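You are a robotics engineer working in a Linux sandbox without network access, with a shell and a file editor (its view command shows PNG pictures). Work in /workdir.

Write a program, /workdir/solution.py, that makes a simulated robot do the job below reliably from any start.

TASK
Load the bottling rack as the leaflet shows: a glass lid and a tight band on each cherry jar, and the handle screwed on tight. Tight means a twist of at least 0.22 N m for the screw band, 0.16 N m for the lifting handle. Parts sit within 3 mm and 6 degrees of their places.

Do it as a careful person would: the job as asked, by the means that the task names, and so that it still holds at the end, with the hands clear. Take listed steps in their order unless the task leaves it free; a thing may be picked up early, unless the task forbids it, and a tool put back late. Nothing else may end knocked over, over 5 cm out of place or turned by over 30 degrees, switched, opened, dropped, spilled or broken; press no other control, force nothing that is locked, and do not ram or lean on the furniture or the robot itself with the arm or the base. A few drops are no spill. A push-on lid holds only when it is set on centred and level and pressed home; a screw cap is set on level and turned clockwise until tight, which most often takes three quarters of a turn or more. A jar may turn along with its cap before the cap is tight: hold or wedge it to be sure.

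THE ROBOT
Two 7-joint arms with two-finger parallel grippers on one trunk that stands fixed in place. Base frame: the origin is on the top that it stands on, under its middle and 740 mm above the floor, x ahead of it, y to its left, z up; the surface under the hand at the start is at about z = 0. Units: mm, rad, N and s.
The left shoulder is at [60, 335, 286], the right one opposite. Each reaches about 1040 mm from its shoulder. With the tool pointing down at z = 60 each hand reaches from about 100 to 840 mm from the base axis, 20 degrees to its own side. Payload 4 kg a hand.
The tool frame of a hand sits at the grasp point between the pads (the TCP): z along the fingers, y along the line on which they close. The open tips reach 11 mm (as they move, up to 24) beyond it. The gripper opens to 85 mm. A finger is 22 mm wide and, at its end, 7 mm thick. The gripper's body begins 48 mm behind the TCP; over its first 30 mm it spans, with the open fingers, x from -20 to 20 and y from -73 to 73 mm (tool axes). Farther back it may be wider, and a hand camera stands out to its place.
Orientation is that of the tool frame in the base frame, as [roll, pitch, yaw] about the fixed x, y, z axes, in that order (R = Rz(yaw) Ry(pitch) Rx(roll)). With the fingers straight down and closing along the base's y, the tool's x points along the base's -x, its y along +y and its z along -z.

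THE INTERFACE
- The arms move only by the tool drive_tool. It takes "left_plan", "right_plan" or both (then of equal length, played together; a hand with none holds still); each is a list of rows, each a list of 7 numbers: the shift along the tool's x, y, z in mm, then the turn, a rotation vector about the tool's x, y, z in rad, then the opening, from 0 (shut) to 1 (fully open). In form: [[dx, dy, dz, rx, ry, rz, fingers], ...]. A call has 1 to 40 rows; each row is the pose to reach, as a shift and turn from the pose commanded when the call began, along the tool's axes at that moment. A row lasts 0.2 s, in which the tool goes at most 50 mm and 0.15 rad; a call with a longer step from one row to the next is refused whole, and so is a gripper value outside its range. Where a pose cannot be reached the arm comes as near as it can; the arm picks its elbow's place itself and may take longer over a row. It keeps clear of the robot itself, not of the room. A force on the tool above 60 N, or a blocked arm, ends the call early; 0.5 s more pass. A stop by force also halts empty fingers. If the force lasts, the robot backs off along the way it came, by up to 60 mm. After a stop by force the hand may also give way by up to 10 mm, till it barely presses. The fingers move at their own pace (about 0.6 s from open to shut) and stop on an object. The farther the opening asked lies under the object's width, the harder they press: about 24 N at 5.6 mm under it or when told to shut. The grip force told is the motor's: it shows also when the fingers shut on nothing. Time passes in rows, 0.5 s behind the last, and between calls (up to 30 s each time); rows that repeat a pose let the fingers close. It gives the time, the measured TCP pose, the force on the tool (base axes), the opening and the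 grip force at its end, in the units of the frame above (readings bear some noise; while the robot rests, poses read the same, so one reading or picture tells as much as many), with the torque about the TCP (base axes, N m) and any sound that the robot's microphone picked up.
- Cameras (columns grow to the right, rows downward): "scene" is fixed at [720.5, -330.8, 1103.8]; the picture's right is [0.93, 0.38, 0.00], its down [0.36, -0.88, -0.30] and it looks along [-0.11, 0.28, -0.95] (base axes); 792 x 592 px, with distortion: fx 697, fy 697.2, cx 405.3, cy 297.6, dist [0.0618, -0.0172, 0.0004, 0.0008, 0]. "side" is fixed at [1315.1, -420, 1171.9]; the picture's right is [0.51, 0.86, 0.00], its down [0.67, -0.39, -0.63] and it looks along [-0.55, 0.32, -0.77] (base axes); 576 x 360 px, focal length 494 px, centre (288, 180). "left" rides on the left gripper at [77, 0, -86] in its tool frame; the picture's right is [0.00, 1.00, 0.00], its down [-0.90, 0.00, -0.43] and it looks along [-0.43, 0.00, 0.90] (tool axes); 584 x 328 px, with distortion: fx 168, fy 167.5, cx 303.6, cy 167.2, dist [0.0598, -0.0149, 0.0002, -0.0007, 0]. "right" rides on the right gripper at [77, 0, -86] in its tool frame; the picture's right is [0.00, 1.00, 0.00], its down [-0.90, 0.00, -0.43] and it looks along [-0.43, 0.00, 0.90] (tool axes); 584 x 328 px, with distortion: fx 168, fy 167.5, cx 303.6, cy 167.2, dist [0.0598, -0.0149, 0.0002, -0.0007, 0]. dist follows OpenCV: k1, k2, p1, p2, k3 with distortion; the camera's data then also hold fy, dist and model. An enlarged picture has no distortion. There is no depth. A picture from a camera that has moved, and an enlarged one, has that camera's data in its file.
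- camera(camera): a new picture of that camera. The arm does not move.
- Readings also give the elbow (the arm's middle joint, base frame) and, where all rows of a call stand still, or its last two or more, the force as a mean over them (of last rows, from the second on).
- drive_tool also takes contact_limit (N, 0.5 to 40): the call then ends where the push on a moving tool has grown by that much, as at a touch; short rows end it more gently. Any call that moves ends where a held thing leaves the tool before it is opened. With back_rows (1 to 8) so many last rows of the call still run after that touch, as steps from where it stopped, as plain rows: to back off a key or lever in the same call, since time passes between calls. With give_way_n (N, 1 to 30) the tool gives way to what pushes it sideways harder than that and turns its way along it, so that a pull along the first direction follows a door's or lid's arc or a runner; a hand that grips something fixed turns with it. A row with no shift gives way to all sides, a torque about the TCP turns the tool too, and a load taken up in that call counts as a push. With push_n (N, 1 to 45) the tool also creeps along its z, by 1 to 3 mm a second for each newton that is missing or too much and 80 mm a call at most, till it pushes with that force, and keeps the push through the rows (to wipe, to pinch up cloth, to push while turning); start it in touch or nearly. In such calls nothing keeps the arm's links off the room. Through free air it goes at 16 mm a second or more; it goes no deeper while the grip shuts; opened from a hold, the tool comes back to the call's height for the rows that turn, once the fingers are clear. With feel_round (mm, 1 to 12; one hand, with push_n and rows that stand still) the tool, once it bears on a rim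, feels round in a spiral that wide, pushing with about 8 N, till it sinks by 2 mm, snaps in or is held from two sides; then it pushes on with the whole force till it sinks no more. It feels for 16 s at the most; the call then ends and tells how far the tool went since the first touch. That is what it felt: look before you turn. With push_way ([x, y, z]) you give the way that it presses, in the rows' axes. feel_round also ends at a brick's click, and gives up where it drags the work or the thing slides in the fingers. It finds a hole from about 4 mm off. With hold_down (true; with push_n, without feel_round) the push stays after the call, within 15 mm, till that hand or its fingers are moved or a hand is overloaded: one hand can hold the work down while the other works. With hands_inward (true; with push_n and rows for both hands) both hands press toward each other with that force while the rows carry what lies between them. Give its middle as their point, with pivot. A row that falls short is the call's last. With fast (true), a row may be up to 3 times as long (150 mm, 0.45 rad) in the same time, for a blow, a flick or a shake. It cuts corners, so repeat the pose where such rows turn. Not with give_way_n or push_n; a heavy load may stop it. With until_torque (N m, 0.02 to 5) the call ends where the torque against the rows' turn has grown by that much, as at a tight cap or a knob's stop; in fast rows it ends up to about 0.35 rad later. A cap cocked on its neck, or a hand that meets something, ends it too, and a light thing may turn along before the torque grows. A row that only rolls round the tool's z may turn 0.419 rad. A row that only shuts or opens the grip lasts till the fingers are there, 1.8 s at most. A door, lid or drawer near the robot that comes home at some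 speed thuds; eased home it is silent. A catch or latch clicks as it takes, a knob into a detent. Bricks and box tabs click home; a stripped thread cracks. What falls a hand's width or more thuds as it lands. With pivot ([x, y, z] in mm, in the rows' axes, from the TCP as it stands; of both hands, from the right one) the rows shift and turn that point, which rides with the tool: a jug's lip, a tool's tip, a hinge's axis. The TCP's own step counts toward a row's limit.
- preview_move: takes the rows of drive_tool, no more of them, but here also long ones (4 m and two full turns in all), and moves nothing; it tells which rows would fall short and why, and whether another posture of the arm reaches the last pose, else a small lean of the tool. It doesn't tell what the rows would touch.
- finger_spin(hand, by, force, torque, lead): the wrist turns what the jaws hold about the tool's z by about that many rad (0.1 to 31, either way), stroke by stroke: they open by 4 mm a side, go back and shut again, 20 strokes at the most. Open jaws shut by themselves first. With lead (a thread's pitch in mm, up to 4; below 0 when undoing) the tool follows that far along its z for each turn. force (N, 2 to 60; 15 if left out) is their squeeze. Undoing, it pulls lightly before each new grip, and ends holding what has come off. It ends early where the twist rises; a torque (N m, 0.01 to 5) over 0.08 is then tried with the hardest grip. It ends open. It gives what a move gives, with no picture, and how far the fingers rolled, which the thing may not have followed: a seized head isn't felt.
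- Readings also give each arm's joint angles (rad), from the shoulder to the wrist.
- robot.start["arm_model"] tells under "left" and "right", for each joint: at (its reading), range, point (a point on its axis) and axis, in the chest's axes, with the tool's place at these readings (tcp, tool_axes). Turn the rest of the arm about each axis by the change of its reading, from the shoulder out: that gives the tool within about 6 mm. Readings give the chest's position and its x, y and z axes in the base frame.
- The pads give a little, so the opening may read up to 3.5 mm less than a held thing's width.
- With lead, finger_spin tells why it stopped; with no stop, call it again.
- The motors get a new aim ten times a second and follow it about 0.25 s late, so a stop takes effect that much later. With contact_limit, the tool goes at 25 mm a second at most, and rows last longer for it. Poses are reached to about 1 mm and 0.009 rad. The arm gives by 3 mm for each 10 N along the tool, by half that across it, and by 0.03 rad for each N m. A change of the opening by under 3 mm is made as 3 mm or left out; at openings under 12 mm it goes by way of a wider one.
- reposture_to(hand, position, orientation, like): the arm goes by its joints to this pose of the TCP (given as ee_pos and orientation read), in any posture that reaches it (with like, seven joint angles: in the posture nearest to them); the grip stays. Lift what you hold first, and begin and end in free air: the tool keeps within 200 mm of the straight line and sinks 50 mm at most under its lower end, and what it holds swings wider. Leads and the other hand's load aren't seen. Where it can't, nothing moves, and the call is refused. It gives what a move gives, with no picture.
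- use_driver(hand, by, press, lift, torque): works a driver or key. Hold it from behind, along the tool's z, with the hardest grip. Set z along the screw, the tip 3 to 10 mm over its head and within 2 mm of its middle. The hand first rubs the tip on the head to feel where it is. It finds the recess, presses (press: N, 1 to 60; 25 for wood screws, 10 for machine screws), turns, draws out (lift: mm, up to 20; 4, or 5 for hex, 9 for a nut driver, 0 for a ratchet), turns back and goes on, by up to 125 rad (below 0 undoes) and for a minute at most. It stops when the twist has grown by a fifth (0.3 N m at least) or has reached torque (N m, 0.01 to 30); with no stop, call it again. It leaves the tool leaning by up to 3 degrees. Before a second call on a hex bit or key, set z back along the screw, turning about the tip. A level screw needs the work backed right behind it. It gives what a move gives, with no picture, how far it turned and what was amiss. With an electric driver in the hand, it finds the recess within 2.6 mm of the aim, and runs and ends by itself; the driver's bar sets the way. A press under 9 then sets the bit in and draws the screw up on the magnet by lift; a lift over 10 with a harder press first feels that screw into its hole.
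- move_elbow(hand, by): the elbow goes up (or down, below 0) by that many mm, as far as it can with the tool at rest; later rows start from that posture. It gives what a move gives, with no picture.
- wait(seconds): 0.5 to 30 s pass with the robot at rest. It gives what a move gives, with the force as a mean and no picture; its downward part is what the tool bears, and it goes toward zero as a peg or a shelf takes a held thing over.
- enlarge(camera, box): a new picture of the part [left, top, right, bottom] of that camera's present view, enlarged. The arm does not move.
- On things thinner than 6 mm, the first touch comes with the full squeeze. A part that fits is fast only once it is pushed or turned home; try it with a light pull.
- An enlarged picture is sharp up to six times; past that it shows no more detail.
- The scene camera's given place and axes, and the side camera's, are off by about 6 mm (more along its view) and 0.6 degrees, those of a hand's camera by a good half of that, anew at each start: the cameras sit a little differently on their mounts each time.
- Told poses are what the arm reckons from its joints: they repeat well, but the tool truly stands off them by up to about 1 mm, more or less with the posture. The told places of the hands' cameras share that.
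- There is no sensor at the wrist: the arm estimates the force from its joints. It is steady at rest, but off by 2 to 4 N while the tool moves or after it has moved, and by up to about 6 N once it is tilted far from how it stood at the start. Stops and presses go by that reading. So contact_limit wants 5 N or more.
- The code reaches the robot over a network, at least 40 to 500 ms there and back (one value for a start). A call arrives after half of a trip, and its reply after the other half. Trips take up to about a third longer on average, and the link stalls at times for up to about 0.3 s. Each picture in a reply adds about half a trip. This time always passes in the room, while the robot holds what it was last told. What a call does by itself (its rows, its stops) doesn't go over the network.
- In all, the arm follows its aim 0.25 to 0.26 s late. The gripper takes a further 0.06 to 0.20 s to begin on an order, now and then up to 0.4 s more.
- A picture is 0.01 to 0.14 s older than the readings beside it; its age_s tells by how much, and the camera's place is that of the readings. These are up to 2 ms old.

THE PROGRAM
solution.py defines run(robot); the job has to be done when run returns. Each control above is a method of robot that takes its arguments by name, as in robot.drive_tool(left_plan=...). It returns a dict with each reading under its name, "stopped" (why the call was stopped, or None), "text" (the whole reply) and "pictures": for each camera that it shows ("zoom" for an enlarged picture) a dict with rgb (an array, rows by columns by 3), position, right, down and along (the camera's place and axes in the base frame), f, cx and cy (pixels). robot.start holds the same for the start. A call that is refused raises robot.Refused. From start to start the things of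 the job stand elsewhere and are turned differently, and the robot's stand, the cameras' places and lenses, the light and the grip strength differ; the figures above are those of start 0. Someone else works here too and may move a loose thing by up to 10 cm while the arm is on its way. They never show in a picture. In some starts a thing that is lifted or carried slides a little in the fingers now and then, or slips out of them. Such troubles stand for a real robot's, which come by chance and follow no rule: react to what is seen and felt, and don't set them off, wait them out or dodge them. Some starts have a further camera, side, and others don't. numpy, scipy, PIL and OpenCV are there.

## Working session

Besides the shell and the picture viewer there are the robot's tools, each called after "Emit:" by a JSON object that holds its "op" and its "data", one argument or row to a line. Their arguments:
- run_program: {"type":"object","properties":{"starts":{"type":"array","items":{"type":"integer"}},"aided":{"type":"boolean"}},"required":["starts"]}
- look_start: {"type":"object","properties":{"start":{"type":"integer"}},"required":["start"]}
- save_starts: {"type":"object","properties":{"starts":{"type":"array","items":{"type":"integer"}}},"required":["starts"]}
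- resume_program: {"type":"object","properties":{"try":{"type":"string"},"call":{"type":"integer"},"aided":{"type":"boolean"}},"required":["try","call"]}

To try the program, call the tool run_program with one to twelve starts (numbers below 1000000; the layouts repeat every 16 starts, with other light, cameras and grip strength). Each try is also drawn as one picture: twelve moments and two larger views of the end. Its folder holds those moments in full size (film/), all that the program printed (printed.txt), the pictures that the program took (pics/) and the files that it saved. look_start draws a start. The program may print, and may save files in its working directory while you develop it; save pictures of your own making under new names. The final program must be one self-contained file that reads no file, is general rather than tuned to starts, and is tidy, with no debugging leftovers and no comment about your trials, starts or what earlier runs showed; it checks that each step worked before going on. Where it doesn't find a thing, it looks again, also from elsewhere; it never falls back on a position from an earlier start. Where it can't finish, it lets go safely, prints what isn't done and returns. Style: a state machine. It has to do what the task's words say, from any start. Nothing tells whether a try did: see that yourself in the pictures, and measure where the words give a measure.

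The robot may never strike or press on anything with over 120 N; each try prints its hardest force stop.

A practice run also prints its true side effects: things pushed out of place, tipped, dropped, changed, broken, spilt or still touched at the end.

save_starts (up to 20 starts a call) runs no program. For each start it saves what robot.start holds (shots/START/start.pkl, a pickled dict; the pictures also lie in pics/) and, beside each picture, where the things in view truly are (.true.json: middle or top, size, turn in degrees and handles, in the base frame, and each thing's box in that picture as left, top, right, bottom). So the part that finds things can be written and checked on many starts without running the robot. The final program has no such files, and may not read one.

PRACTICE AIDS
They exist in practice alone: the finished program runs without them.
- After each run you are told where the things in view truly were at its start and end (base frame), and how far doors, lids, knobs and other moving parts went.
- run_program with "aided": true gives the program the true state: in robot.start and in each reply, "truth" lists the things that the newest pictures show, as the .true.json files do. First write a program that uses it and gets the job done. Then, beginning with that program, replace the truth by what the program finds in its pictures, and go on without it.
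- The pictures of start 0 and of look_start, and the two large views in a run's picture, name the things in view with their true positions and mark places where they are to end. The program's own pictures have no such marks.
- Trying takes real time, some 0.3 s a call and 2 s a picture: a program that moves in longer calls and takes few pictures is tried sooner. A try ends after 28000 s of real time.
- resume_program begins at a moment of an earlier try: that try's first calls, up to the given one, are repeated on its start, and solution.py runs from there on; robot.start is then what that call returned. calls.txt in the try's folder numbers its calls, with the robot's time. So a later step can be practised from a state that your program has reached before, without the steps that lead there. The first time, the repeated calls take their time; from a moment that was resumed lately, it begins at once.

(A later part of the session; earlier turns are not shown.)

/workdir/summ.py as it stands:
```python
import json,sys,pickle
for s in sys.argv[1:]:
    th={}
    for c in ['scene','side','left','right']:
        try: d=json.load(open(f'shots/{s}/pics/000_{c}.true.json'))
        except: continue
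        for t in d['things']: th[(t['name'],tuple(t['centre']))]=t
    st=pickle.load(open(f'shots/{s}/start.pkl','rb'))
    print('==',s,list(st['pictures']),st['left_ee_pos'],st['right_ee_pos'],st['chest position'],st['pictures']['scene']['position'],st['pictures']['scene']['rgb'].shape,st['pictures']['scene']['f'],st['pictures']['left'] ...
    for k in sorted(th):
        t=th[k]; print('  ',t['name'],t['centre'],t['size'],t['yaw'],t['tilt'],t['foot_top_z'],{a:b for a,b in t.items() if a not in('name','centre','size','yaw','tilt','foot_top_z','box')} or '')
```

View /tmp/m0.png

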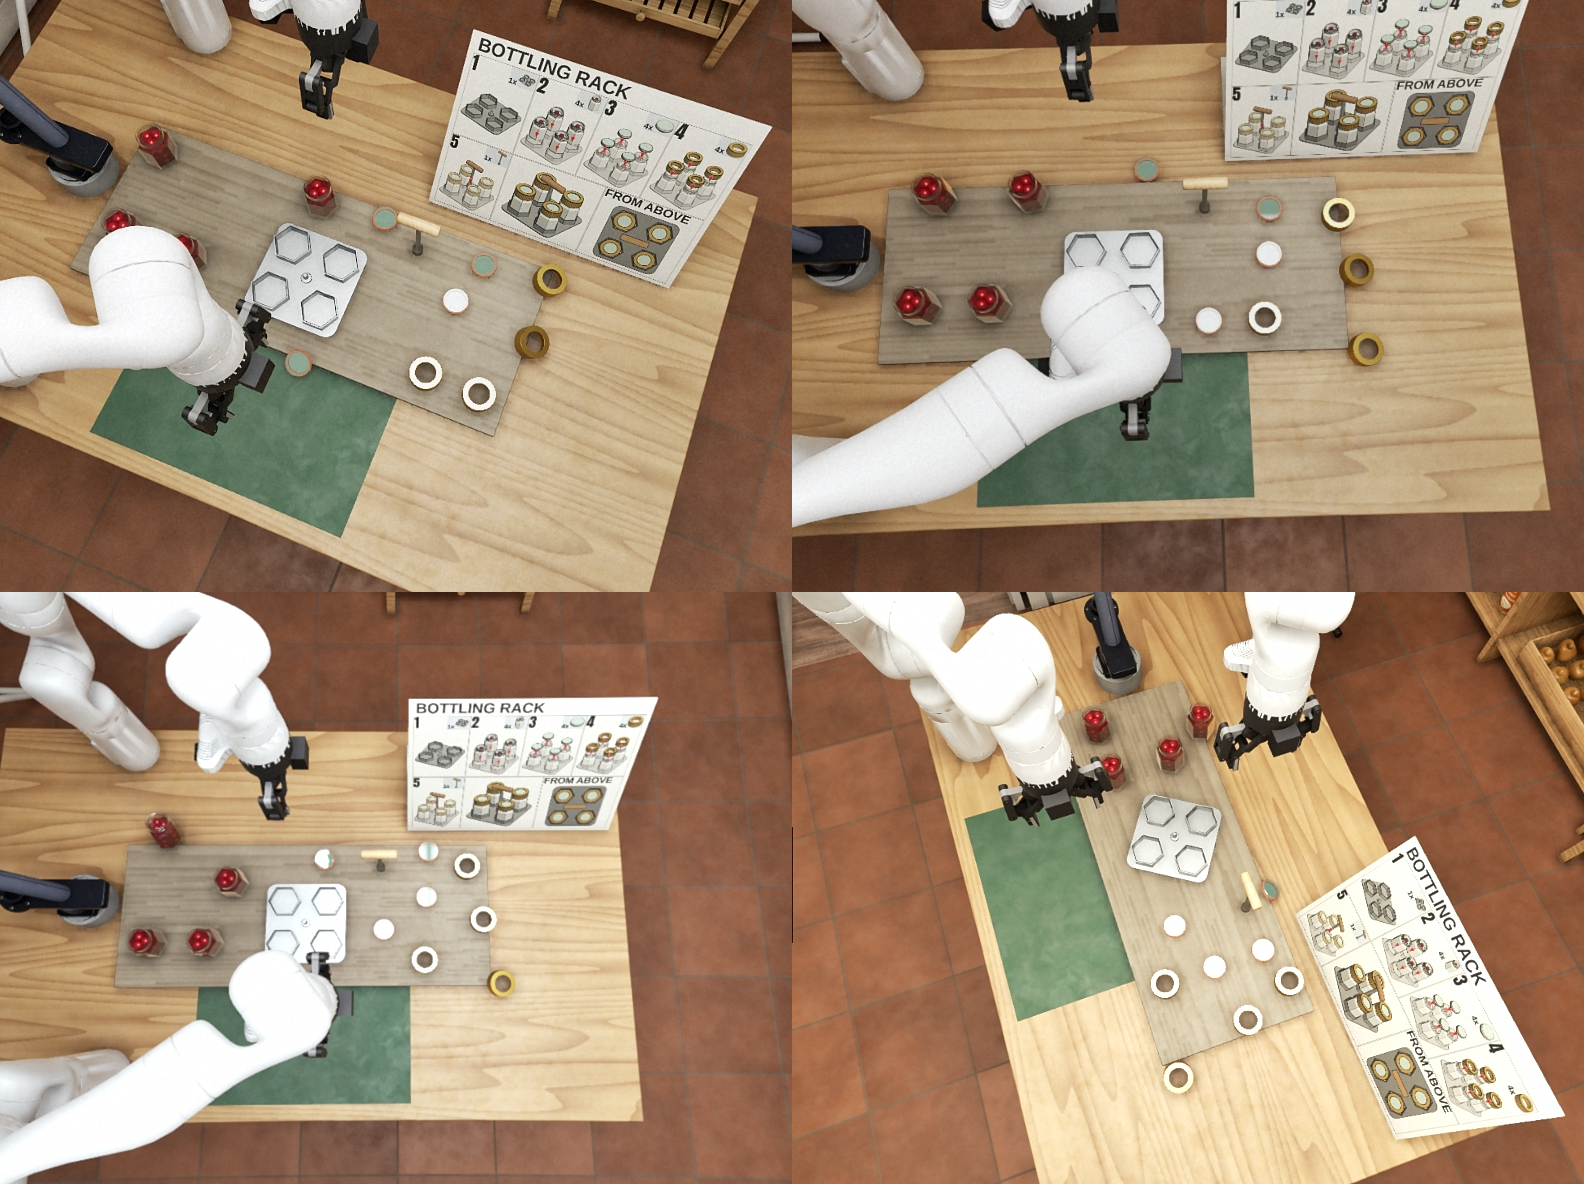

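```bash
cd /workdir; python3 summ.py 8 9 10 11 12 13 14 15 | sed 's/\.0//g' | grep -v board | awk '{gsub(/\[(58, 50, 72|43, 43, 14|52, 52, 21|160, 160, 24)\]/,""); print}'
```

```text
== 8 ['scene', 'right', 'left', 'side'] [394.2, 236.5, 330.8] [442.7, -124.4, 322.6] [0.1, 0.1, 285.8] [  74.1   26.4 1134.6] (592, 792, 3) 639.8 (328, 584, 3) 168
   bottling rack [306, 220, 22]  -90 0 [10, 34] 
   bottling rack leaflet [610, -155, 133] [420, 193, 265] -88 0 [0, 265] 
   cherry jar [266, 410, 46]  -90 0 [10, 82] 
   cherry jar [266, 520, 46]  -90 0 [10, 82] 
   cherry jar [425, 502, 46]  39 0 [10, 82] 
   cherry jar [446, 189, 46]  -166 0 [10, 82] 
   glass seal lid [184, 146, 17]  28 0 [10, 24] 
   glass seal lid [317, -51, 17]  100 0 [10, 24] 
   glass seal lid [421, -18, 17]  -90 0 [10, 24] 
   glass seal lid [494, 280, 7]  160 0 [0, 14] 
   lifting handle [421, 70, 70] [68, 18, 120] -90 0 [10, 130] 
   screw band [211, -181, 11]  122 0 [0, 21] 
   screw band [231, -18, 21]  -90 0 [10, 31] 
   screw band [320, -165, 17]  -122 15 [-3, 36] 
   screw band [440, -106, 21]  127 0 [10, 31] 
== 9 ['scene', 'right', 'left', 'side'] [433.2, 154.8, 302.8] [429, -164.7, 305.8] [0, -0, 285.8] [ 745.2   23.4 1129.6] (592, 792, 3) 497.4 (328, 584, 3) 168
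   bottling rack [430, -44, 22]  0 0 [10, 34] 
   cherry jar [130, -84, 46]  0 0 [10, 82] 
   cherry jar [130, 36, 46]  0 0 [10, 82] 
   cherry jar [210, 135, 43]  -148 21 [-3, 90] 
   cherry jar [240, -84, 46]  0 0 [10, 82] 
   glass seal lid [458, 89, 17]  -154 0 [10, 24] 
   glass seal lid [580, -119, 17]  0 0 [10, 24] 
   glass seal lid [677, -35, 17]  160 0 [10, 24] 
   glass seal lid [684, 113, 17]  -20 0 [10, 24] 
   lifting handle [580, 71, 70] [68, 18, 120] 0 0 [10, 130] 
   screw band [668, -119, 21]  0 0 [10, 31] 
   screw band [756, 71, 21]  0 0 [10, 31] 
   screw band [772, -25, 21]  -103 0 [10, 31] 
   screw band [829, -117, 11]  0 0 [0, 21] 
== 10 ['scene', 'right', 'left', 'side'] [433.8, 152.1, 350.2] [491, -234.5, 287] [-0.1, -0.1, 285.9] [ 656.8 -306.6 1139.4] (592, 792, 3) 660.1 (328, 584, 3) 168
   bottling rack [430, -44, 22]  0 0 [10, 34] 
   cherry jar [130, -84, 46]  0 0 [10, 82] 
   cherry jar [149, 95, 46]  159 0 [10, 82] 
   cherry jar [240, -84, 46]  0 0 [10, 82] 
   cherry jar [266, 9, 46]  -25 0 [10, 82] 
   glass seal lid [313, 87, 17]  110 0 [10, 24] 
   glass seal lid [467, -166, 17]  154 0 [10, 24] 
   glass seal lid [668, -24, 17]  0 0 [10, 24] 
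   glass seal lid [691, 99, 17]  107 0 [10, 24] 
   lifting handle [580, 71, 70] [68, 18, 120] 0 0 [10, 130] 
   screw band [668, -119, 21]  0 0 [10, 31] 
   screw band [756, -119, 21]  0 0 [10, 31] 
   screw band [756, -24, 21]  0 0 [10, 31] 
   screw band [756, 71, 21]  0 0 [10, 31] 
== 11 ['scene', 'right', 'left', 'side'] [422.8, 180.9, 281.2] [432.8, -156.1, 351] [-0.1, -0, 285.6] [ 615.5   95.7 1137.4] (592, 792, 3) 557.4 (328, 584, 3) 168
   bottling rack [421, -29, 22]  -110 0 [10, 34] 
   cherry jar [130, -84, 46]  0 0 [10, 82] 
   cherry jar [183, 68, 46]  -5 0 [10, 82] 
   cherry jar [240, -84, 46]  0 0 [10, 82] 
   cherry jar [499, 140, 42]  -94 16 [-1, 85] 
   glass seal lid [480, -196, 7]  -154 0 [0, 14] 
   glass seal lid [604, -26, 17]  -104 0 [10, 24] 
   glass seal lid [668, 71, 17]  0 0 [10, 24] 
   glass seal lid [701, -33, 17]  -1 0 [10, 24] 
   lifting handle [580, 71, 70] [68, 18, 120] 0 0 [10, 130] 
   screw band [668, -119, 21]  0 0 [10, 31] 
   screw band [743, 92, 21]  -53 0 [10, 31] 
   screw band [810, -17, 18]  -26 18 [-3, 38] 
   screw band [815, -141, 17]  172 15 [-1, 35] 
== 12 ['scene', 'right', 'left', 'side'] [443.8, 120.9, 303.8] [502.4, -207.8, 253.8] [-0.1, 0, 285.7] [ 466.    29.1 1155. ] (592, 792, 3) 465 (328, 584, 3) 168
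   bottling rack [430, -44, 22]  0 0 [10, 34] 
   cherry jar [130, -84, 46]  0 0 [10, 82] 
   cherry jar [195, 118, 46]  -19 0 [10, 82] 
   cherry jar [240, -84, 46]  0 0 [10, 82] 
   cherry jar [401, 88, 46]  152 0 [10, 82] 
   glass seal lid [321, 78, 17]  27 0 [10, 24] 
   glass seal lid [488, -206, 7]  -162 0 [0, 14] 
   glass seal lid [668, -24, 17]  0 0 [10, 24] 
   glass seal lid [688, 36, 17]  4 0 [10, 24] 
   lifting handle [580, 71, 70] [68, 18, 120] 0 0 [10, 130] 
   screw band [668, -119, 21]  0 0 [10, 31] 
   screw band [756, -119, 21]  0 0 [10, 31] 
   screw band [757, 1, 21]  90 0 [10, 31] 
   screw band [816, 100, 17]  -126 15 [-3, 36] 
== 13 ['scene', 'right', 'left', 'side'] [427.8, 168.1, 322.4] [483.8, -247, 273.3] [-0.2, -0.1, 285.9] [ 820.2 -312.9 1104.3] (592, 792, 3) 701.9 (328, 584, 3) 168
   bottling rack [430, -44, 22]  0 0 [10, 34] 
   cherry jar [120, 40, 46]  -90 0 [10, 82] 
   cherry jar [130, -84, 46]  0 0 [10, 82] 
   cherry jar [240, -84, 46]  0 0 [10, 82] 
   cherry jar [315, 88, 46]  -99 0 [10, 82] 
   glass seal lid [487, -183, 12]  86 21 [-3, 27] 
   glass seal lid [575, 9, 17]  142 0 [10, 24] 
   glass seal lid [673, 51, 17]  -7 0 [10, 24] 
   glass seal lid [698, -32, 17]  86 0 [10, 24] 
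   lifting handle [580, 71, 70] [68, 18, 120] 0 0 [10, 130] 
   screw band [668, -119, 21]  0 0 [10, 31] 
   screw band [756, 103, 21]  -28 0 [10, 31] 
   screw band [799, -49, 21]  -96 0 [10, 31] 
   screw band [820, -139, 16]  -151 13 [-2, 34] 
== 14 ['scene', 'right', 'left', 'side'] [417, 192.3, 347.5] [489.9, -234.8, 316.3] [-0, -0, 285.7] [ 633.1 -313.7 1141.6] (592, 792, 3) 682.8 (328, 584, 3) 168
   bottling rack [385, 13, 22]  86 0 [10, 34] 
   cherry jar [111, 107, 46]  120 0 [10, 82] 
   cherry jar [130, -84, 46]  0 0 [10, 82] 
   cherry jar [216, 62, 46]  23 0 [10, 82] 
   cherry jar [240, -84, 46]  0 0 [10, 82] 
   glass seal lid [470, 149, 7]  143 0 [0, 14] 
   glass seal lid [580, -119, 17]  0 0 [10, 24] 
   glass seal lid [668, -24, 17]  0 0 [10, 24] 
   glass seal lid [672, 61, 17]  84 0 [10, 24] 
   lifting handle [580, 71, 70] [68, 18, 120] 0 0 [10, 130] 
   screw band [668, -119, 21]  0 0 [10, 31] 
   screw band [766, -18, 21]  57 0 [10, 31] 
   screw band [767, 105, 21]  -49 0 [10, 31] 
   screw band [853, -141, 11]  162 0 [0, 21] 
== 15 ['scene', 'right', 'left', 'side'] [434.7, 148.1, 259.5] [425.1, -175.3, 288.3] [0, 0, 285.8] [ 230.4  -10.8 1118.1] (592, 792, 3) 486.2 (328, 584, 3) 168
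   bottling rack [419, 138, 18]  10 5 [-1, 36] 
   bottling rack leaflet [830, 261, 133] [420, 193, 265] 0 0 [0, 265] 
   cherry jar [111, 119, 46]  127 0 [10, 82] 
   cherry jar [130, -84, 46]  0 0 [10, 82] 
   cherry jar [240, -84, 46]  0 0 [10, 82] 
   cherry jar [455, -33, 46]  108 0 [10, 82] 
   glass seal lid [471, -148, 17]  138 0 [10, 24] 
   glass seal lid [562, -6, 17]  -133 0 [10, 24] 
   glass seal lid [668, -24, 17]  0 0 [10, 24] 
   glass seal lid [668, 71, 17]  0 0 [10, 24] 
   lifting handle [580, 71, 70] [68, 18, 120] 0 0 [10, 130] 
   screw band [668, -119, 21]  0 0 [10, 31] 
   screw band [788, 111, 18]  79 19 [-3, 40] 
   screw band [810, 1, 18]  -61 18 [-3, 39] 
   screw band [824, -114, 16]  -146 12 [-2, 34] 
```

View /tmp/m1.png

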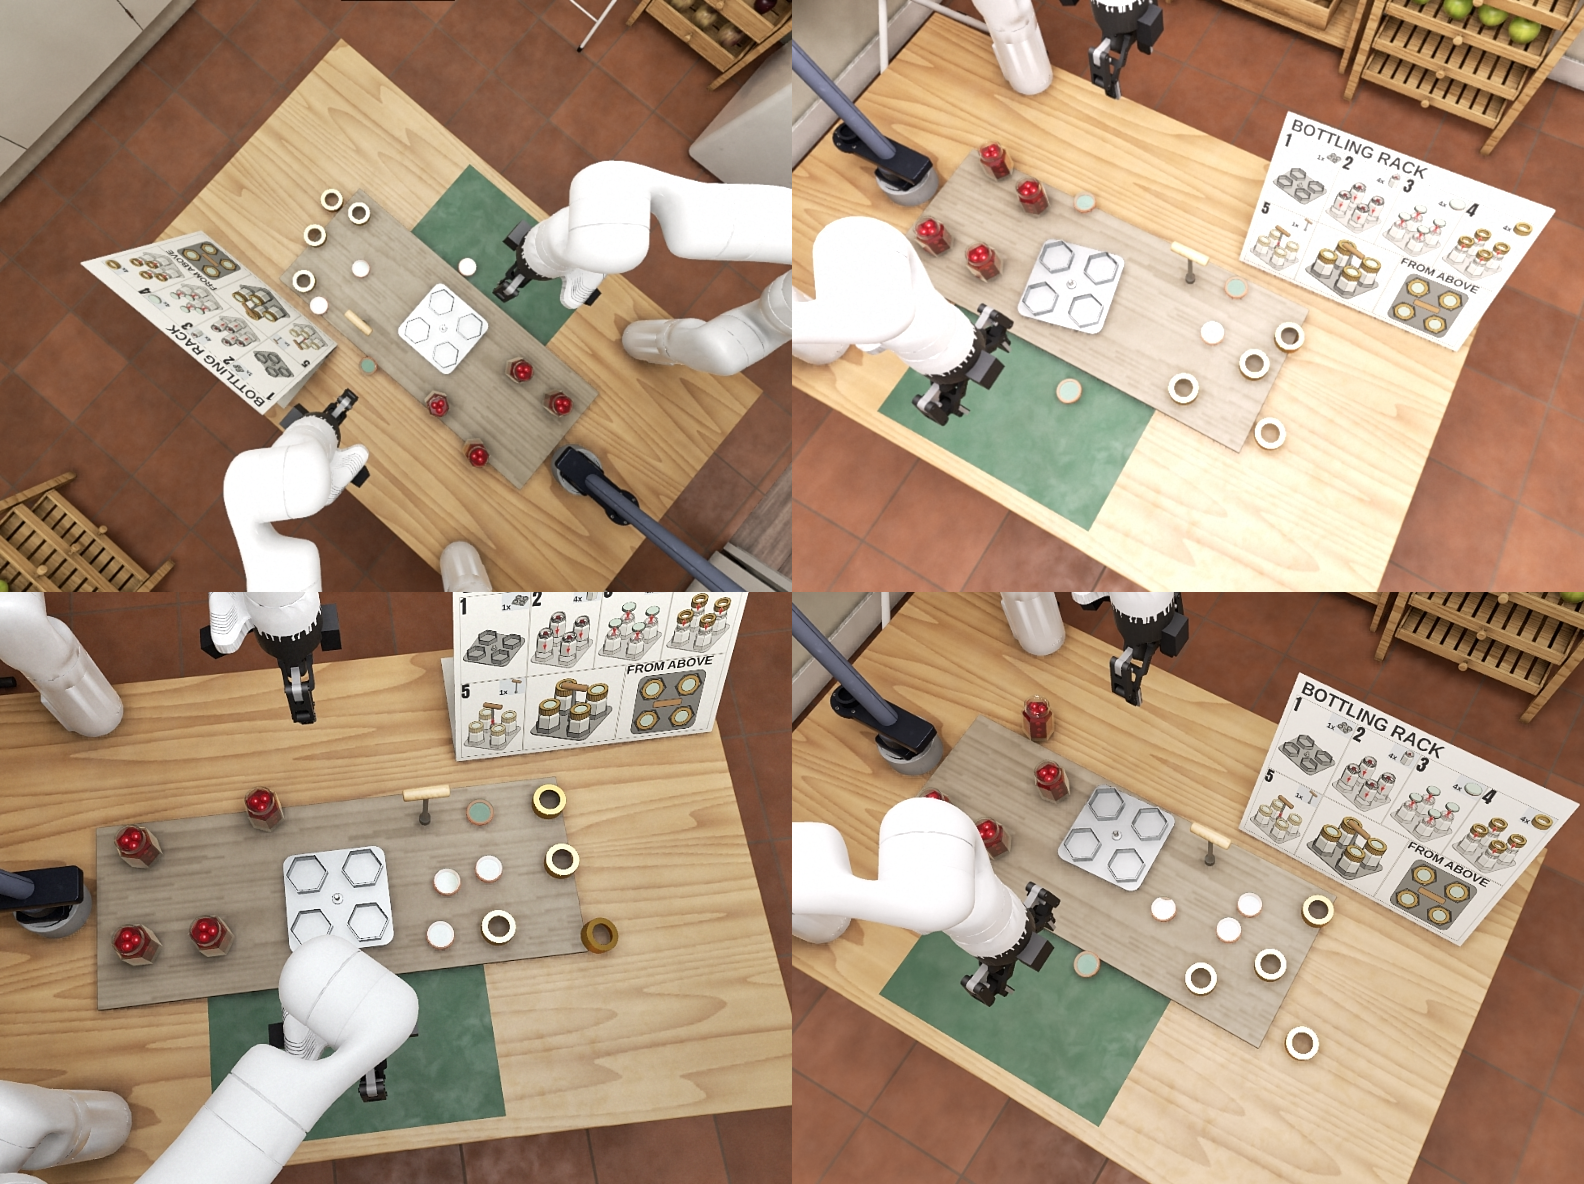

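View /tmp/m2.png

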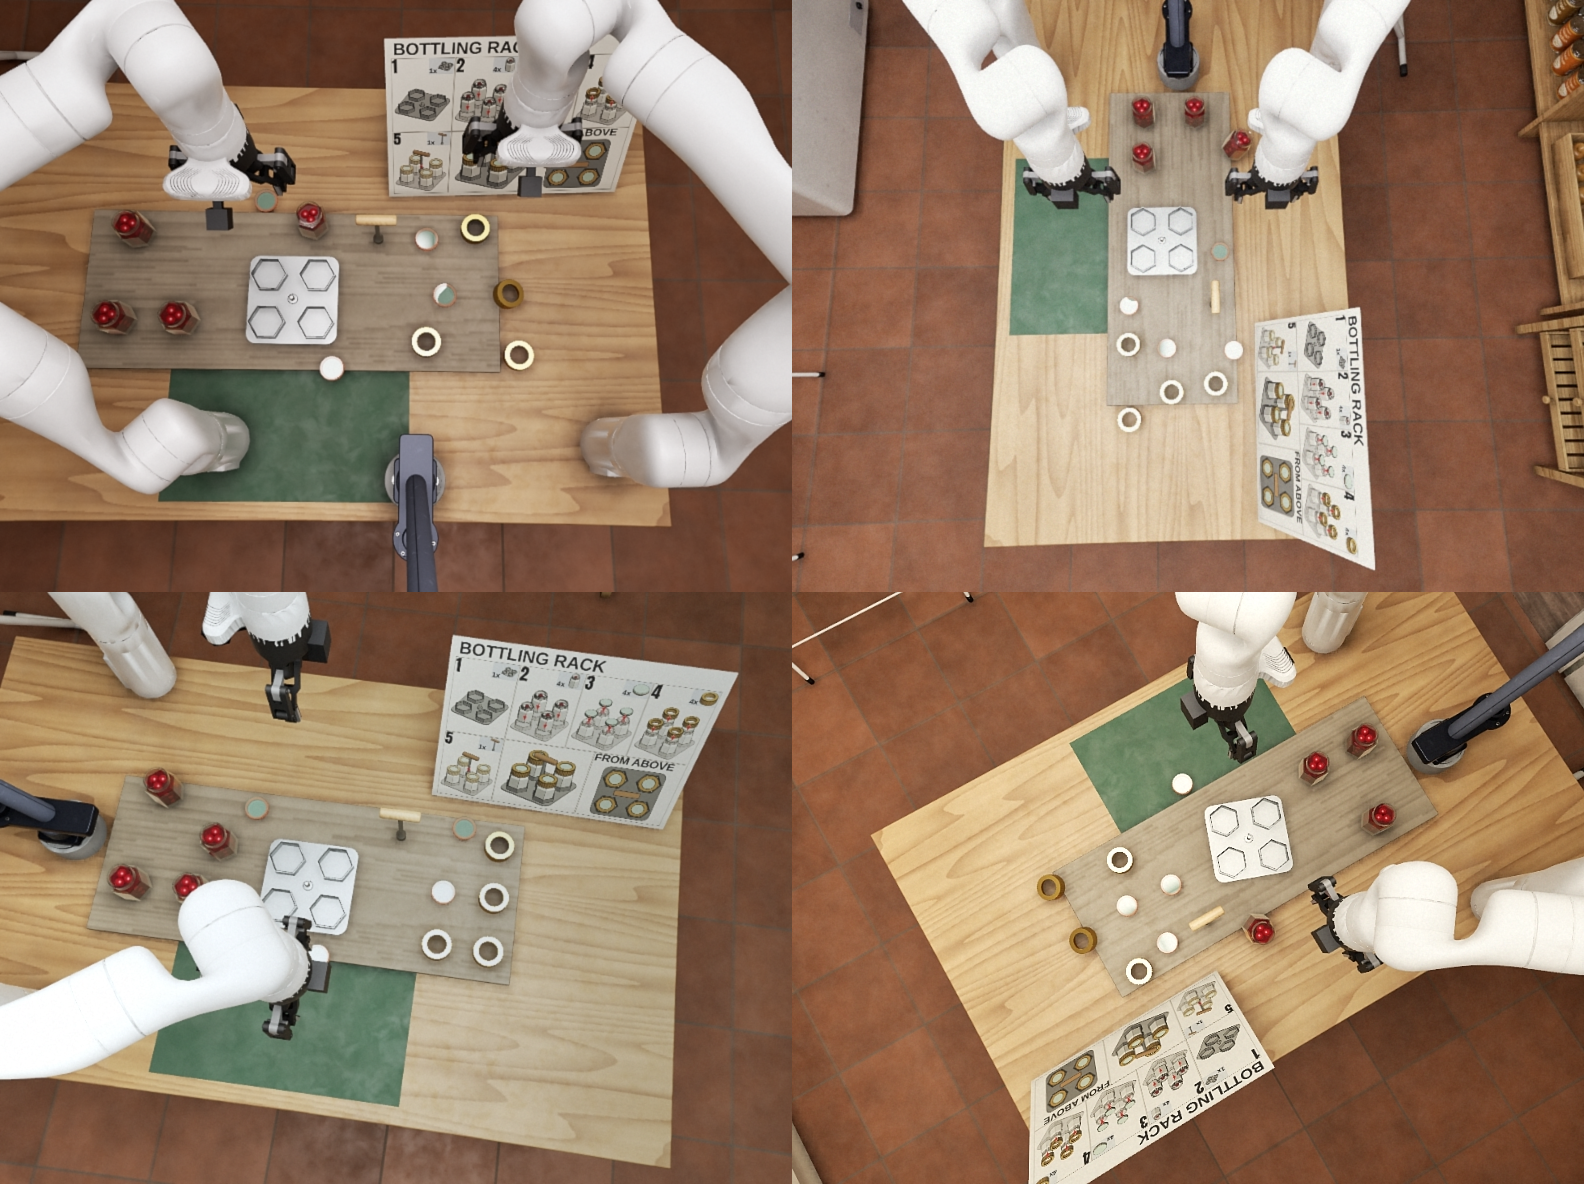

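View /tmp/m3.png

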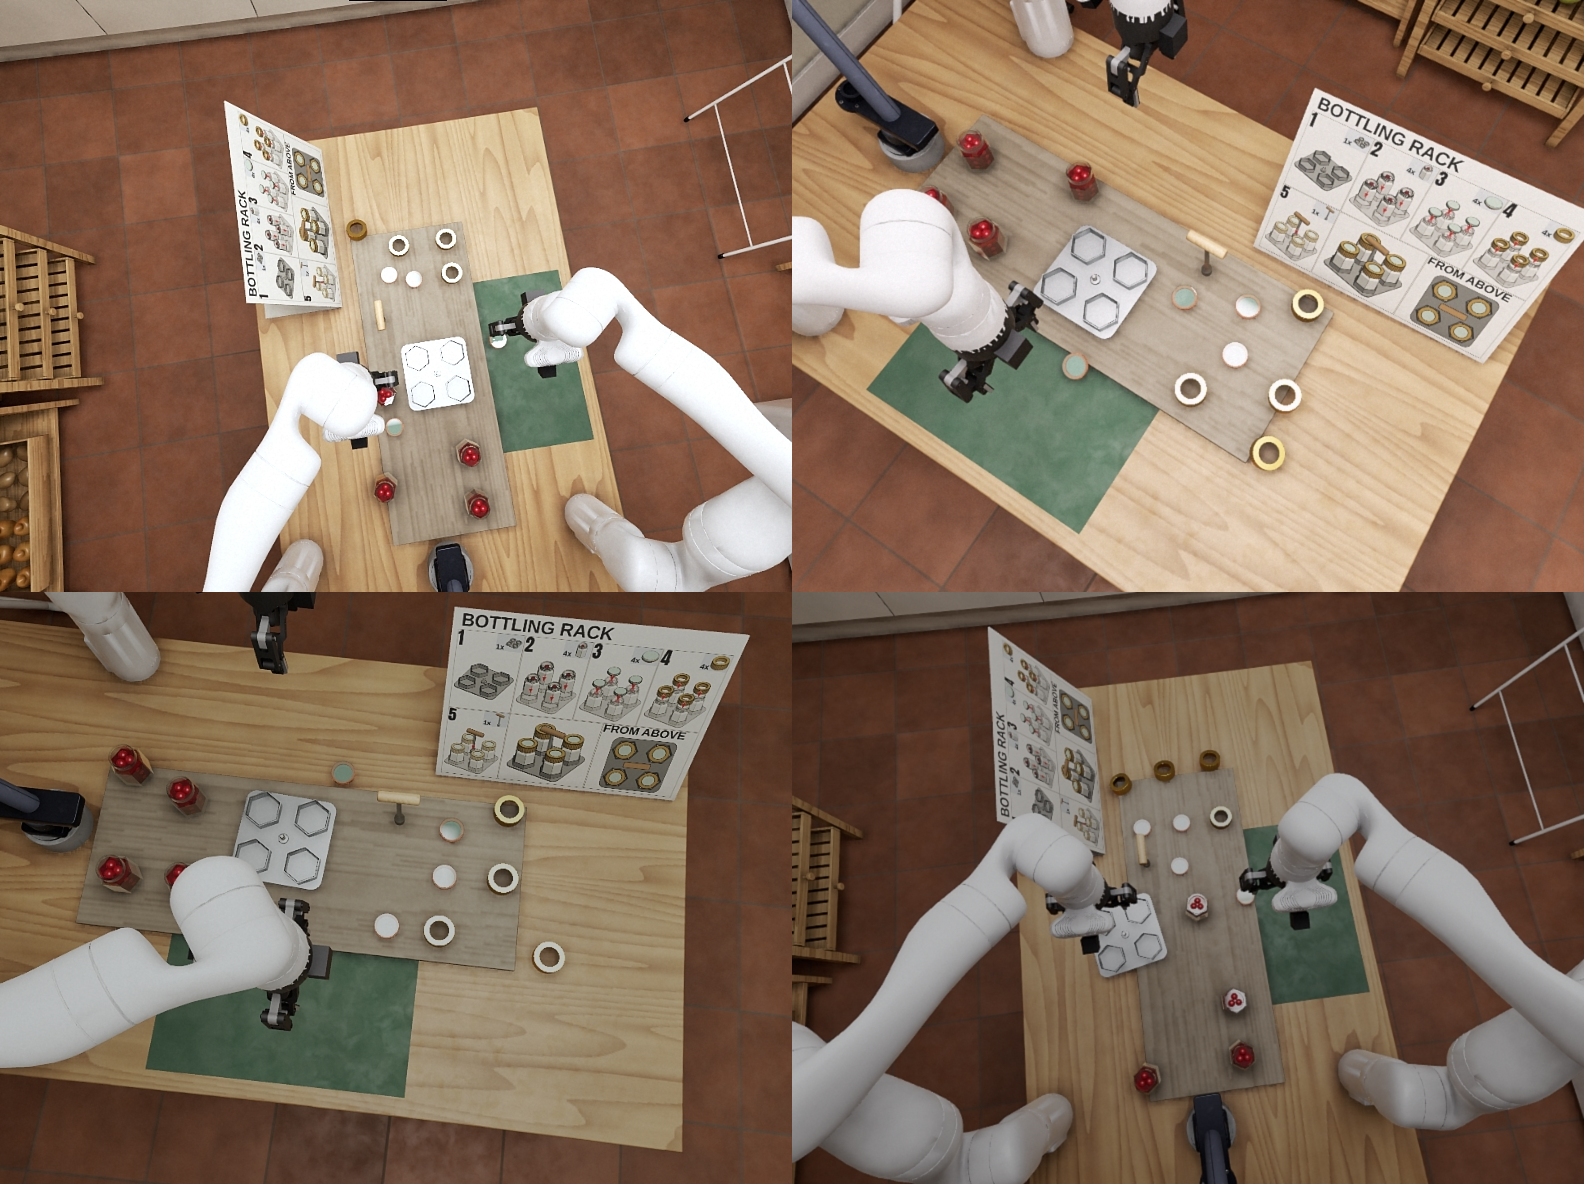

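```bash
cd /workdir; cat > solution.py <<'E'
import numpy as np
from scipy.spatial.transform import Rotation as Rot
def run(robot):
    print([m for m in dir(robot) if not m.startswith('_')])
    r=robot.enlarge(camera='scene',box=[430,30,774,290]); print(r['text'], list(r['pictures']), {k:(v.shape if k=='rgb' else v) for k,v in r['pictures']['zoom'].items()})
    robot.enlarge(camera='scene',box=[490,160,690,290])
    robot.enlarge(camera='scene',box=[240,170,440,340])
    robot.enlarge(camera='scene',box=[420,240,580,420])
    r=robot.enlarge(camera='left',box=[160,60,310,170]); print(r['text'], list(r['pictures']), {k:(v.shape if k=='rgb' else v) for k,v in r['pictures']['zoom'].items()})
    r=robot.drive_tool(left_plan=[[0,0,50,0,0,0,1],[0,0,100,0,0,0,1],[0,0,150,0,0,0,1]]); print(r['text'],list(r['pictures']), list(r))
    r=robot.camera(camera='left'); print(r['text'],list(r['pictures']))
    r=robot.preview_move(left_plan=[[0,0,50,0,0,0,1],[-900,0,50,0,0,0,1]]); print(r)
    r=robot.wait(seconds=0.5); print(r)
E
```

```text
(no output)
```

Emit:
{"op": "run_program", "data": {
  "starts": [0],
  "aided": true
}}

```text
start 0: the program ran to its end; ended at 4 s after 9 calls; force stops 0; side effects: none; picture: runs/002_start0/film.png
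truly, at the start (base frame, mm): bottling rack middle [430.0, -44.0, 22.0], turned 0.0 degrees; cherry jar middle [107.0, 71.0, 46.0], turned 56.0 degrees; glass seal lid middle [509.0, 102.0, 17.0], turned 84.0 degrees; cherry jar middle [399.0, 88.0, 46.0], turned 8.0 degrees; glass seal lid middle [476.0, -176.0, 14.0], turned 173.0 degrees; cherry jar middle [130.0, -84.0, 46.0], turned 0.0 degrees; glass seal lid middle [691.0, 86.0, 17.0], turned 85.0 degrees; cherry jar middle [240.0, -84.0, 46.0], turned 0.0 degrees; glass seal lid middle [670.0, 10.0, 17.0], turned 4.0 degrees; screw band middle [668.0, -119.0, 21.0], turned 0.0 degrees; screw band middle [799.0, 99.0, 20.0], turned 155.0 degrees; screw band middle [806.0, -9.0, 19.0], turned 99.0 degrees; screw band middle [756.0, -119.0, 21.0], turned 0.0 degrees; lifting handle middle [580.0, 71.0, 70.0], turned 0.0 degrees; bottling board middle [430.0, -24.0, 11.0], turned 0.0 degrees; bottling rack leaflet middle [773.0, 260.0, 133.0], turned 0.0 degrees
truly, at the end (base frame, mm): bottling rack middle [430.0, -44.0, 22.0], turned 0.0 degrees; cherry jar middle [107.0, 71.0, 46.0], turned 56.0 degrees; glass seal lid middle [509.0, 102.0, 17.0], turned 84.0 degrees; cherry jar middle [399.0, 88.0, 46.0], turned 8.0 degrees; glass seal lid middle [476.0, -176.0, 14.0], turned 173.0 degrees; cherry jar middle [130.0, -84.0, 46.0], turned 0.0 degrees; glass seal lid middle [691.0, 86.0, 17.0], turned 85.0 degrees; cherry jar middle [240.0, -84.0, 46.0], turned 0.0 degrees; glass seal lid middle [670.0, 10.0, 17.0], turned 4.0 degrees; screw band middle [668.0, -119.0, 21.0], turned 0.0 degrees; screw band middle [799.0, 99.0, 20.0], turned 155.0 degrees; screw band middle [806.0, -9.0, 19.0], turned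 99.0 degrees; screw band middle [756.0, -119.0, 21.0], turned 0.0 degrees; lifting handle middle [580.0, 71.0, 70.0], turned 0.0 degrees; bottling board middle [430.0, -24.0, 11.0], turned 0.0 degrees; bottling rack leaflet middle [773.0, 260.0, 133.0], turned 0.0 degrees
width': 85.1, 'right_gripper_force': 0.1, 'right_joint angles': [-0.553, 0.576, -1.215, 1.532, 0.545, 1.412, 2.447], 'right_elbow': [246.0, -455.9, 641.9], 'chest position': [0.2, 0.0, 285.7], 'chest axes': [[1.0, 0.0, 0.0], [0.0, 1.0, 0.0], [0.0, 0.0, 1.0]], 'truth': [{'name': 'bottling rack', 'centre': [430.0, -44.0, 22.0], 'size': [160.0, 160.0, 24.0], 'yaw': 0.0, 'tilt': 0, 'foot_top_z': [10.0, 34.0]}, {'name': 'cherry jar', 'centre': [107.0, 71.0, 46.0], 'size': [58.0, 50.0, 72.0], 'yaw': 56.0, 'tilt': 0, 'foot_top_z': [10.0, 82.0]}, {'name': 'glass seal lid', 'centre': [509.0, 102.0, 17.0], 'size': [43.0, 43.0, 14.0], 'yaw': 84.0, 'tilt': 0, 'foot_top_z': [10.0, 24.0]}, {'name': 'cherry jar', 'centre': [399.0, 88.0, 46.0], 'size': [58.0, 50.0, 72.0], 'yaw': 8.0, 'tilt': 0, 'foot_top_z': [10.0, 82.0]}, {'name': 'glass seal lid', 'centre': [476.0, -176.0, 14.0], 'size': [43.0, 43.0, 14.0], 'yaw': 173.0, 'tilt': 31, 'foot_top_z': [-5.0, 32.0]}, {'name': 'cherry jar', 'centre': [130.0, -84.0, 46.0], 'size': [58.0, 50.0, 72.0], 'yaw': 0.0, 'tilt': 0, 'foot_top_z': [10.0, 82.0]}, {'name': 'glass seal lid', 'centre': [691.0, 86.0, 17.0], 'size': [43.0, 43.0, 14.0], 'yaw': 85.0, 'tilt': 0, 'foot_top_z': [10.0, 24.0]}, {'name': 'cherry jar', 'centre': [240.0, -84.0, 46.0], 'size': [58.0, 50.0, 72.0], 'yaw': 0.0, 'tilt': 0, 'foot_top_z': [10.0, 82.0]}, {'name': 'glass seal lid', 'centre': [670.0, 10.0, 17.0], 'size': [43.0, 43.0, 14.0], 'yaw': 4.0, 'tilt': 0, 'foot_top_z': [10.0, 24.0]}, {'name': 'screw band',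 'centre': [668.0, -119.0, 21.0], 'size': [52.0, 52.0, 21.0], 'yaw': 0.0, 'tilt': 0, 'foot_top_z': [10.0, 31.0]}, {'name': 'screw band', 'centre': [799.0, 99.0, 20.0], 'size': [52.0, 52.0, 21.0], 'yaw': 155.0, 'tilt': 12, 'foot_top_z': [3.0, 38.0]}, {'name': 'screw band', 'centre': [806.0, -9.0, 19.0], 'size': [52.0, 52.0, 21.0], 'yaw': 99.0, 'tilt': 21, 'foot_top_z': [-1.0, 40.0]}, {'name': 'screw band', 'centre': [756.0, -119.0, 21.0], 'size': [52.0, 52.0, 21.0], 'yaw': 0.0, 'tilt': 0, 'foot_top_z': [10.0, 31.0]}, {'name': 'lifting handle', 'centre': [580.0, 71.0, 70.0], 'size': [68.0, 18.0, 120.0], 'yaw': 0.0, 'tilt': 0, 'foot_top_z': [10.0, 130.0]}, {'name': 'bottling board', 'centre': [430.0, -24.0, 11.0], 'size': [740.0, 290.0, 22.0], 'yaw': 0.0, 'tilt': 0, 'foot_top_z': [0.0, 22.0]}, {'name': 'bottling rack leaflet', 'centre': [773.0, 260.0, 133.0], 'size': [420.0, 193.0, 265.0], 'yaw': 0.0, 'tilt': 0, 'foot_top_z': [0.0, 265.0]}], 'pictures': {}}
```

Emit:
{"op": "save_starts", "data": {
  "starts": [16,17,18,19,20,21,22,23,24,25,26,27,28,29,30,31]
}}

```text
shots/16: start.pkl, pics/000_scene.true.json, pics/000_right.true.json, pics/000_left.true.json, pics/000_side.true.json
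shots/17: start.pkl, pics/000_scene.true.json, pics/000_right.true.json, pics/000_left.true.json, pics/000_side.true.json
shots/18: start.pkl, pics/000_scene.true.json, pics/000_right.true.json, pics/000_left.true.json, pics/000_side.true.json
shots/19: start.pkl, pics/000_scene.true.json, pics/000_right.true.json, pics/000_left.true.json, pics/000_side.true.json
shots/20: start.pkl, pics/000_scene.true.json, pics/000_right.true.json, pics/000_left.true.json, pics/000_side.true.json
shots/21: start.pkl, pics/000_scene.true.json, pics/000_right.true.json, pics/000_left.true.json, pics/000_side.true.json
shots/22: start.pkl, pics/000_scene.true.json, pics/000_right.true.json, pics/000_left.true.json, pics/000_side.true.json
shots/23: start.pkl, pics/000_scene.true.json, pics/000_right.true.json, pics/000_left.true.json, pics/000_side.true.json
shots/24: start.pkl, pics/000_scene.true.json, pics/000_right.true.json, pics/000_left.true.json, pics/000_side.true.json
shots/25: start.pkl, pics/000_scene.true.json, pics/000_right.true.json, pics/000_left.true.json, pics/000_side.true.json
shots/26: start.pkl, pics/000_scene.true.json, pics/000_right.true.json, pics/000_left.true.json, pics/000_side.true.json
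shots/27: start.pkl, pics/000_scene.true.json, pics/000_right.true.json, pics/000_left.true.json, pics/000_side.true.json
shots/28: start.pkl, pics/000_scene.true.json, pics/000_right.true.json, pics/000_left.true.json, pics/000_side.true.json
shots/29: start.pkl, pics/000_scene.true.json, pics/000_right.true.json, pics/000_left.true.json, pics/000_side.true.json
shots/30: start.pkl, pics/000_scene.true.json, pics/000_right.true.json, pics/000_left.true.json, pics/000_side.true.json
shots/31: start.pkl, pics/000_scene.true.json, pics/000_right.true.json, pics/000_left.true.json, pics/000_side.true.json
```

```bash
cd /workdir; ls -R runs/002_start0 | head -50; cat runs/002_start0/calls.txt | cut -c1-300; cut -c1-700 runs/002_start0/printed.txt | grep -v -E '^(right_|chest|left_(joint|elbow|ft))' | head -60; python3 summ.py 16 24 31| sed 's/\.0//g' |  awk '{gsub(/\[(58, 50, 72|43, 43, 14|52, 52, 21|160, 160, 24)\]/,""); print}'
```

```text
runs/002_start0:
calls.txt
film
film.png
pics
printed.txt
solution.py

runs/002_start0/film:
00_0s.png
01_0s.png
02_0s.png
03_0s.png
04_0s.png
05_0s.png
06_4s.png
07_4s.png
08_4s.png
09_4s.png
10_4s.png
11_4s.png

runs/002_start0/pics:
000_left.json
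000_left.png
000_right.json
000_right.png
000_scene.json
000_scene.png
000_side.json
000_side.png
001_zoom.json
001_zoom.png
002_zoom.json
002_zoom.png
003_zoom.json
003_zoom.png
004_zoom.json
004_zoom.png
005_zoom.json
005_zoom.png
007_left.json
007_left.png
1 0.1 s enlarge
2 0.4 s enlarge
3 0.6 s enlarge
4 0.8 s enlarge
5 1.1 s enlarge
6 2.4 s drive_tool
7 2.6 s camera
8 2.8 s preview_move
9 4.0 s wait
['Refused', 'start']
2.28 times; it has an f, cx and cy of its own ['zoom'] {'position': array([ 720.5, -330.8, 1103.8]), 'right': array([0.9267, 0.3758, 0.    ]), 'down': array([ 0.3589, -0.8849, -0.2968]), 'along': array([-0.1115,  0.2751, -0.9549]), 'f': 1588.3, 'cx': -45.1, 'cy': 604.6, 'age_s': 0.049, 'rgb': (588, 792, 3)}
3.03 times; it has an f, cx and cy of its own ['zoom'] {'position': array([362.1, 139.5, 397.6]), 'right': array([-6.e-04,  1.e+00,  3.e-04]), 'down': array([9.024e-01, 5.000e-04, 4.310e-01]), 'along': array([ 4.310e-01,  6.000e-04, -9.024e-01]), 'f': 508.4, 'cx': 492.0, 'cy': 318.8, 'age_s': 0.035, 'rgb': (327, 584, 3)}
t: 2.4
left_ee_pos: [438.3, 140.9, 161.8]
left_orientation: [3.14, 0.0, 3.141]
left_wrist_force: [-0.7, -0.3, 1.5]
left_grip_width: 85.1
left_gripper_force: 0.0
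left joints allow a turn about the tool's z of: [1.396, -6.283]
taken ['left']
{'stopped': None, 'text': 'left hand would fall short: row 2 (row 2: joint 4 at its end (1 is at the shoulder); short by 580.0 mm and 0.0 rad; no clear posture reaches the last pose from here)', 'left hand would fall short': 'row 2 (row 2: joint 4 at its end (1 is at the shoulder); short by 580.0 mm and 0.0 rad; no clear posture reaches the last pose from here)', 'truth': [{'name': 'bottling rack', 'centre': [430.0, -44.0, 22.0], 'size': [160.0, 160.0, 24.0], 'yaw': 0.0, 'tilt': 0, 'foot_top_z': [10.0, 34.0]}, {'name': 'cherry jar', 'centre': [107.0, 71.0, 46.0], 'size': [58.0, 50.0, 72.0], 'yaw': 56.0, 'tilt': 0, 'foot_top_z': [10.0, 82.0]}, {'name': 'glass seal lid', 'centre': [509.0, 102.
{'stopped': None, 'text': 't: 4.0\nleft_ee_pos: [438.4, 141.1, 162.2]\nleft_orientation: [-3.142, 0.002, 3.141]\nleft_wrist_force: [-0.9, -0.4, 1.5]\nleft_mean force: [-0.86, -0.36, 1.44]\nleft_ft_torque: [-0.03, -0.25, -0.11]\nleft_grip_width: 85.1\nleft_gripper_force: 0.1\nleft_joint angles: [-0.003, 0.532, -0.677, 1.792, 0.4, 0.956, 2.302]\nleft_elbow: [270.1, 337.9, 649.9]\nright_ee_pos: [481.3, -252.5, 285.9]\nright_orientation: [-3.142, 0.002, 3.142]\nright_wrist_force: [0.0, -0.2, 0.0]\nright_mean force: [0.03, -0.06, 0.0]\nright_ft_torque: [0.02, 0.0, 0.01]\nright_grip_width: 85.1\nright_gripper_force: 0.1\nright_joint angles: [-0.553, 0.576, -1.215, 1.532, 0.545, 1.412, 2.447]\nrigh
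== 16 ['scene', 'right', 'left', 'side'] [360.3, 107.9, 350.7] [478.6, -257.3, 266.9] [-0.1, -0, 285.8] [ 618.9 -348.4 1118.6] (592, 792, 3) 697 (328, 584, 3) 168
   bottling board [430, -24, 11] [740, 290, 22] 0 0 [0, 22] 
   bottling rack [430, -44, 22]  0 0 [10, 34] 
   cherry jar [107, 71, 46]  56 0 [10, 82] 
   cherry jar [130, -84, 46]  0 0 [10, 82] 
   cherry jar [240, -84, 46]  0 0 [10, 82] 
   cherry jar [399, 88, 46]  8 0 [10, 82] 
   glass seal lid [476, -176, 14]  173 31 [-5, 32] 
   glass seal lid [509, 102, 17]  84 0 [10, 24] 
   glass seal lid [670, 10, 17]  4 0 [10, 24] 
   glass seal lid [691, 86, 17]  85 0 [10, 24] 
   lifting handle [580, 71, 70] [68, 18, 120] 0 0 [10, 130] 
   screw band [668, -119, 21]  0 0 [10, 31] 
   screw band [756, -119, 21]  0 0 [10, 31] 
   screw band [799, 99, 20]  155 12 [3, 38] 
   screw band [806, -9, 19]  99 21 [-1, 40] 
== 24 ['scene', 'right', 'left', 'side'] [489.8, 391.6, 355.7] [361.1, -105.8, 353.9] [0, -0.1, 285.9] [ 338.5  -46.2 1137. ] (592, 792, 3) 502.5 (328, 584, 3) 168
   bottling board [326, 220, 11] [740, 290, 22] -90 0 [0, 22] 
   bottling rack [306, 220, 22]  -90 0 [10, 34] 
   bottling rack leaflet [610, -155, 133] [420, 193, 265] -88 0 [0, 265] 
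   cherry jar [266, 410, 46]  -90 0 [10, 82] 
   cherry jar [266, 520, 46]  -90 0 [10, 82] 
   cherry jar [425, 502, 46]  39 0 [10, 82] 
   cherry jar [446, 189, 46]  -166 0 [10, 82] 
   glass seal lid [184, 146, 17]  28 0 [10, 24] 
   glass seal lid [317, -51, 17]  100 0 [10, 24] 
   glass seal lid [421, -18, 17]  -90 0 [10, 24] 
   glass seal lid [494, 280, 7]  160 0 [0, 14] 
   lifting handle [421, 70, 70] [68, 18, 120] -90 0 [10, 130] 
   screw band [211, -181, 11]  122 0 [0, 21] 
   screw band [231, -18, 21]  -90 0 [10, 31] 
   screw band [320, -165, 17]  -122 15 [-3, 36] 
   screw band [440, -106, 21]  127 0 [10, 31] 
== 31 ['scene', 'right', 'left', 'side'] [400.2, 226.4, 311.1] [491, -234.4, 313.2] [0, -0, 285.9] [ 639.7 -291.8 1132.6] (592, 792, 3) 670.1 (328, 584, 3) 168
   bottling board [430, -24, 11] [740, 290, 22] 0 0 [0, 22] 
   bottling rack [419, 138, 18]  10 5 [-1, 36] 
   cherry jar [111, 119, 46]  127 0 [10, 82] 
   cherry jar [130, -84, 46]  0 0 [10, 82] 
   cherry jar [240, -84, 46]  0 0 [10, 82] 
   cherry jar [455, -33, 46]  108 0 [10, 82] 
   glass seal lid [471, -148, 17]  138 0 [10, 24] 
   glass seal lid [562, -6, 17]  -133 0 [10, 24] 
   glass seal lid [668, -24, 17]  0 0 [10, 24] 
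   glass seal lid [668, 71, 17]  0 0 [10, 24] 
   lifting handle [580, 71, 70] [68, 18, 120] 0 0 [10, 130] 
   screw band [668, -119, 21]  0 0 [10, 31] 
   screw band [788, 111, 18]  79 19 [-3, 40] 
   screw band [810, 1, 18]  -61 18 [-3, 39] 
   screw band [824, -114, 16]  -146 12 [-2, 34] 
```

```bash
cd /workdir; python3 -c "
import cv2,numpy as np
P='runs/002_start0/pics/'
ims=[cv2.imread(P+f'00{i}_zoom.png') for i in (1,2,3,4)]
print([i.shape for i in ims])
ims=[cv2.copyMakeBorder(i,0,592-i.shape[0],0,792-i.shape[1],0) for i in ims]
cv2.imwrite('/tmp/a.png',np.vstack([np.hstack(ims[:2]),np.hstack(ims[2:])]))
ims=[cv2.imread(P+f) for f in ('005_zoom.png','007_left.png')]
ims=[cv2.copyMakeBorder(i,0,328-i.shape[0],0,584-i.shape[1],0) for i in ims]
cv2.imwrite('/tmp/b.png',np.hstack(ims))
"
```

```text
[(588, 792, 3), (588, 792, 3), (588, 792, 3), (588, 792, 3)]
```

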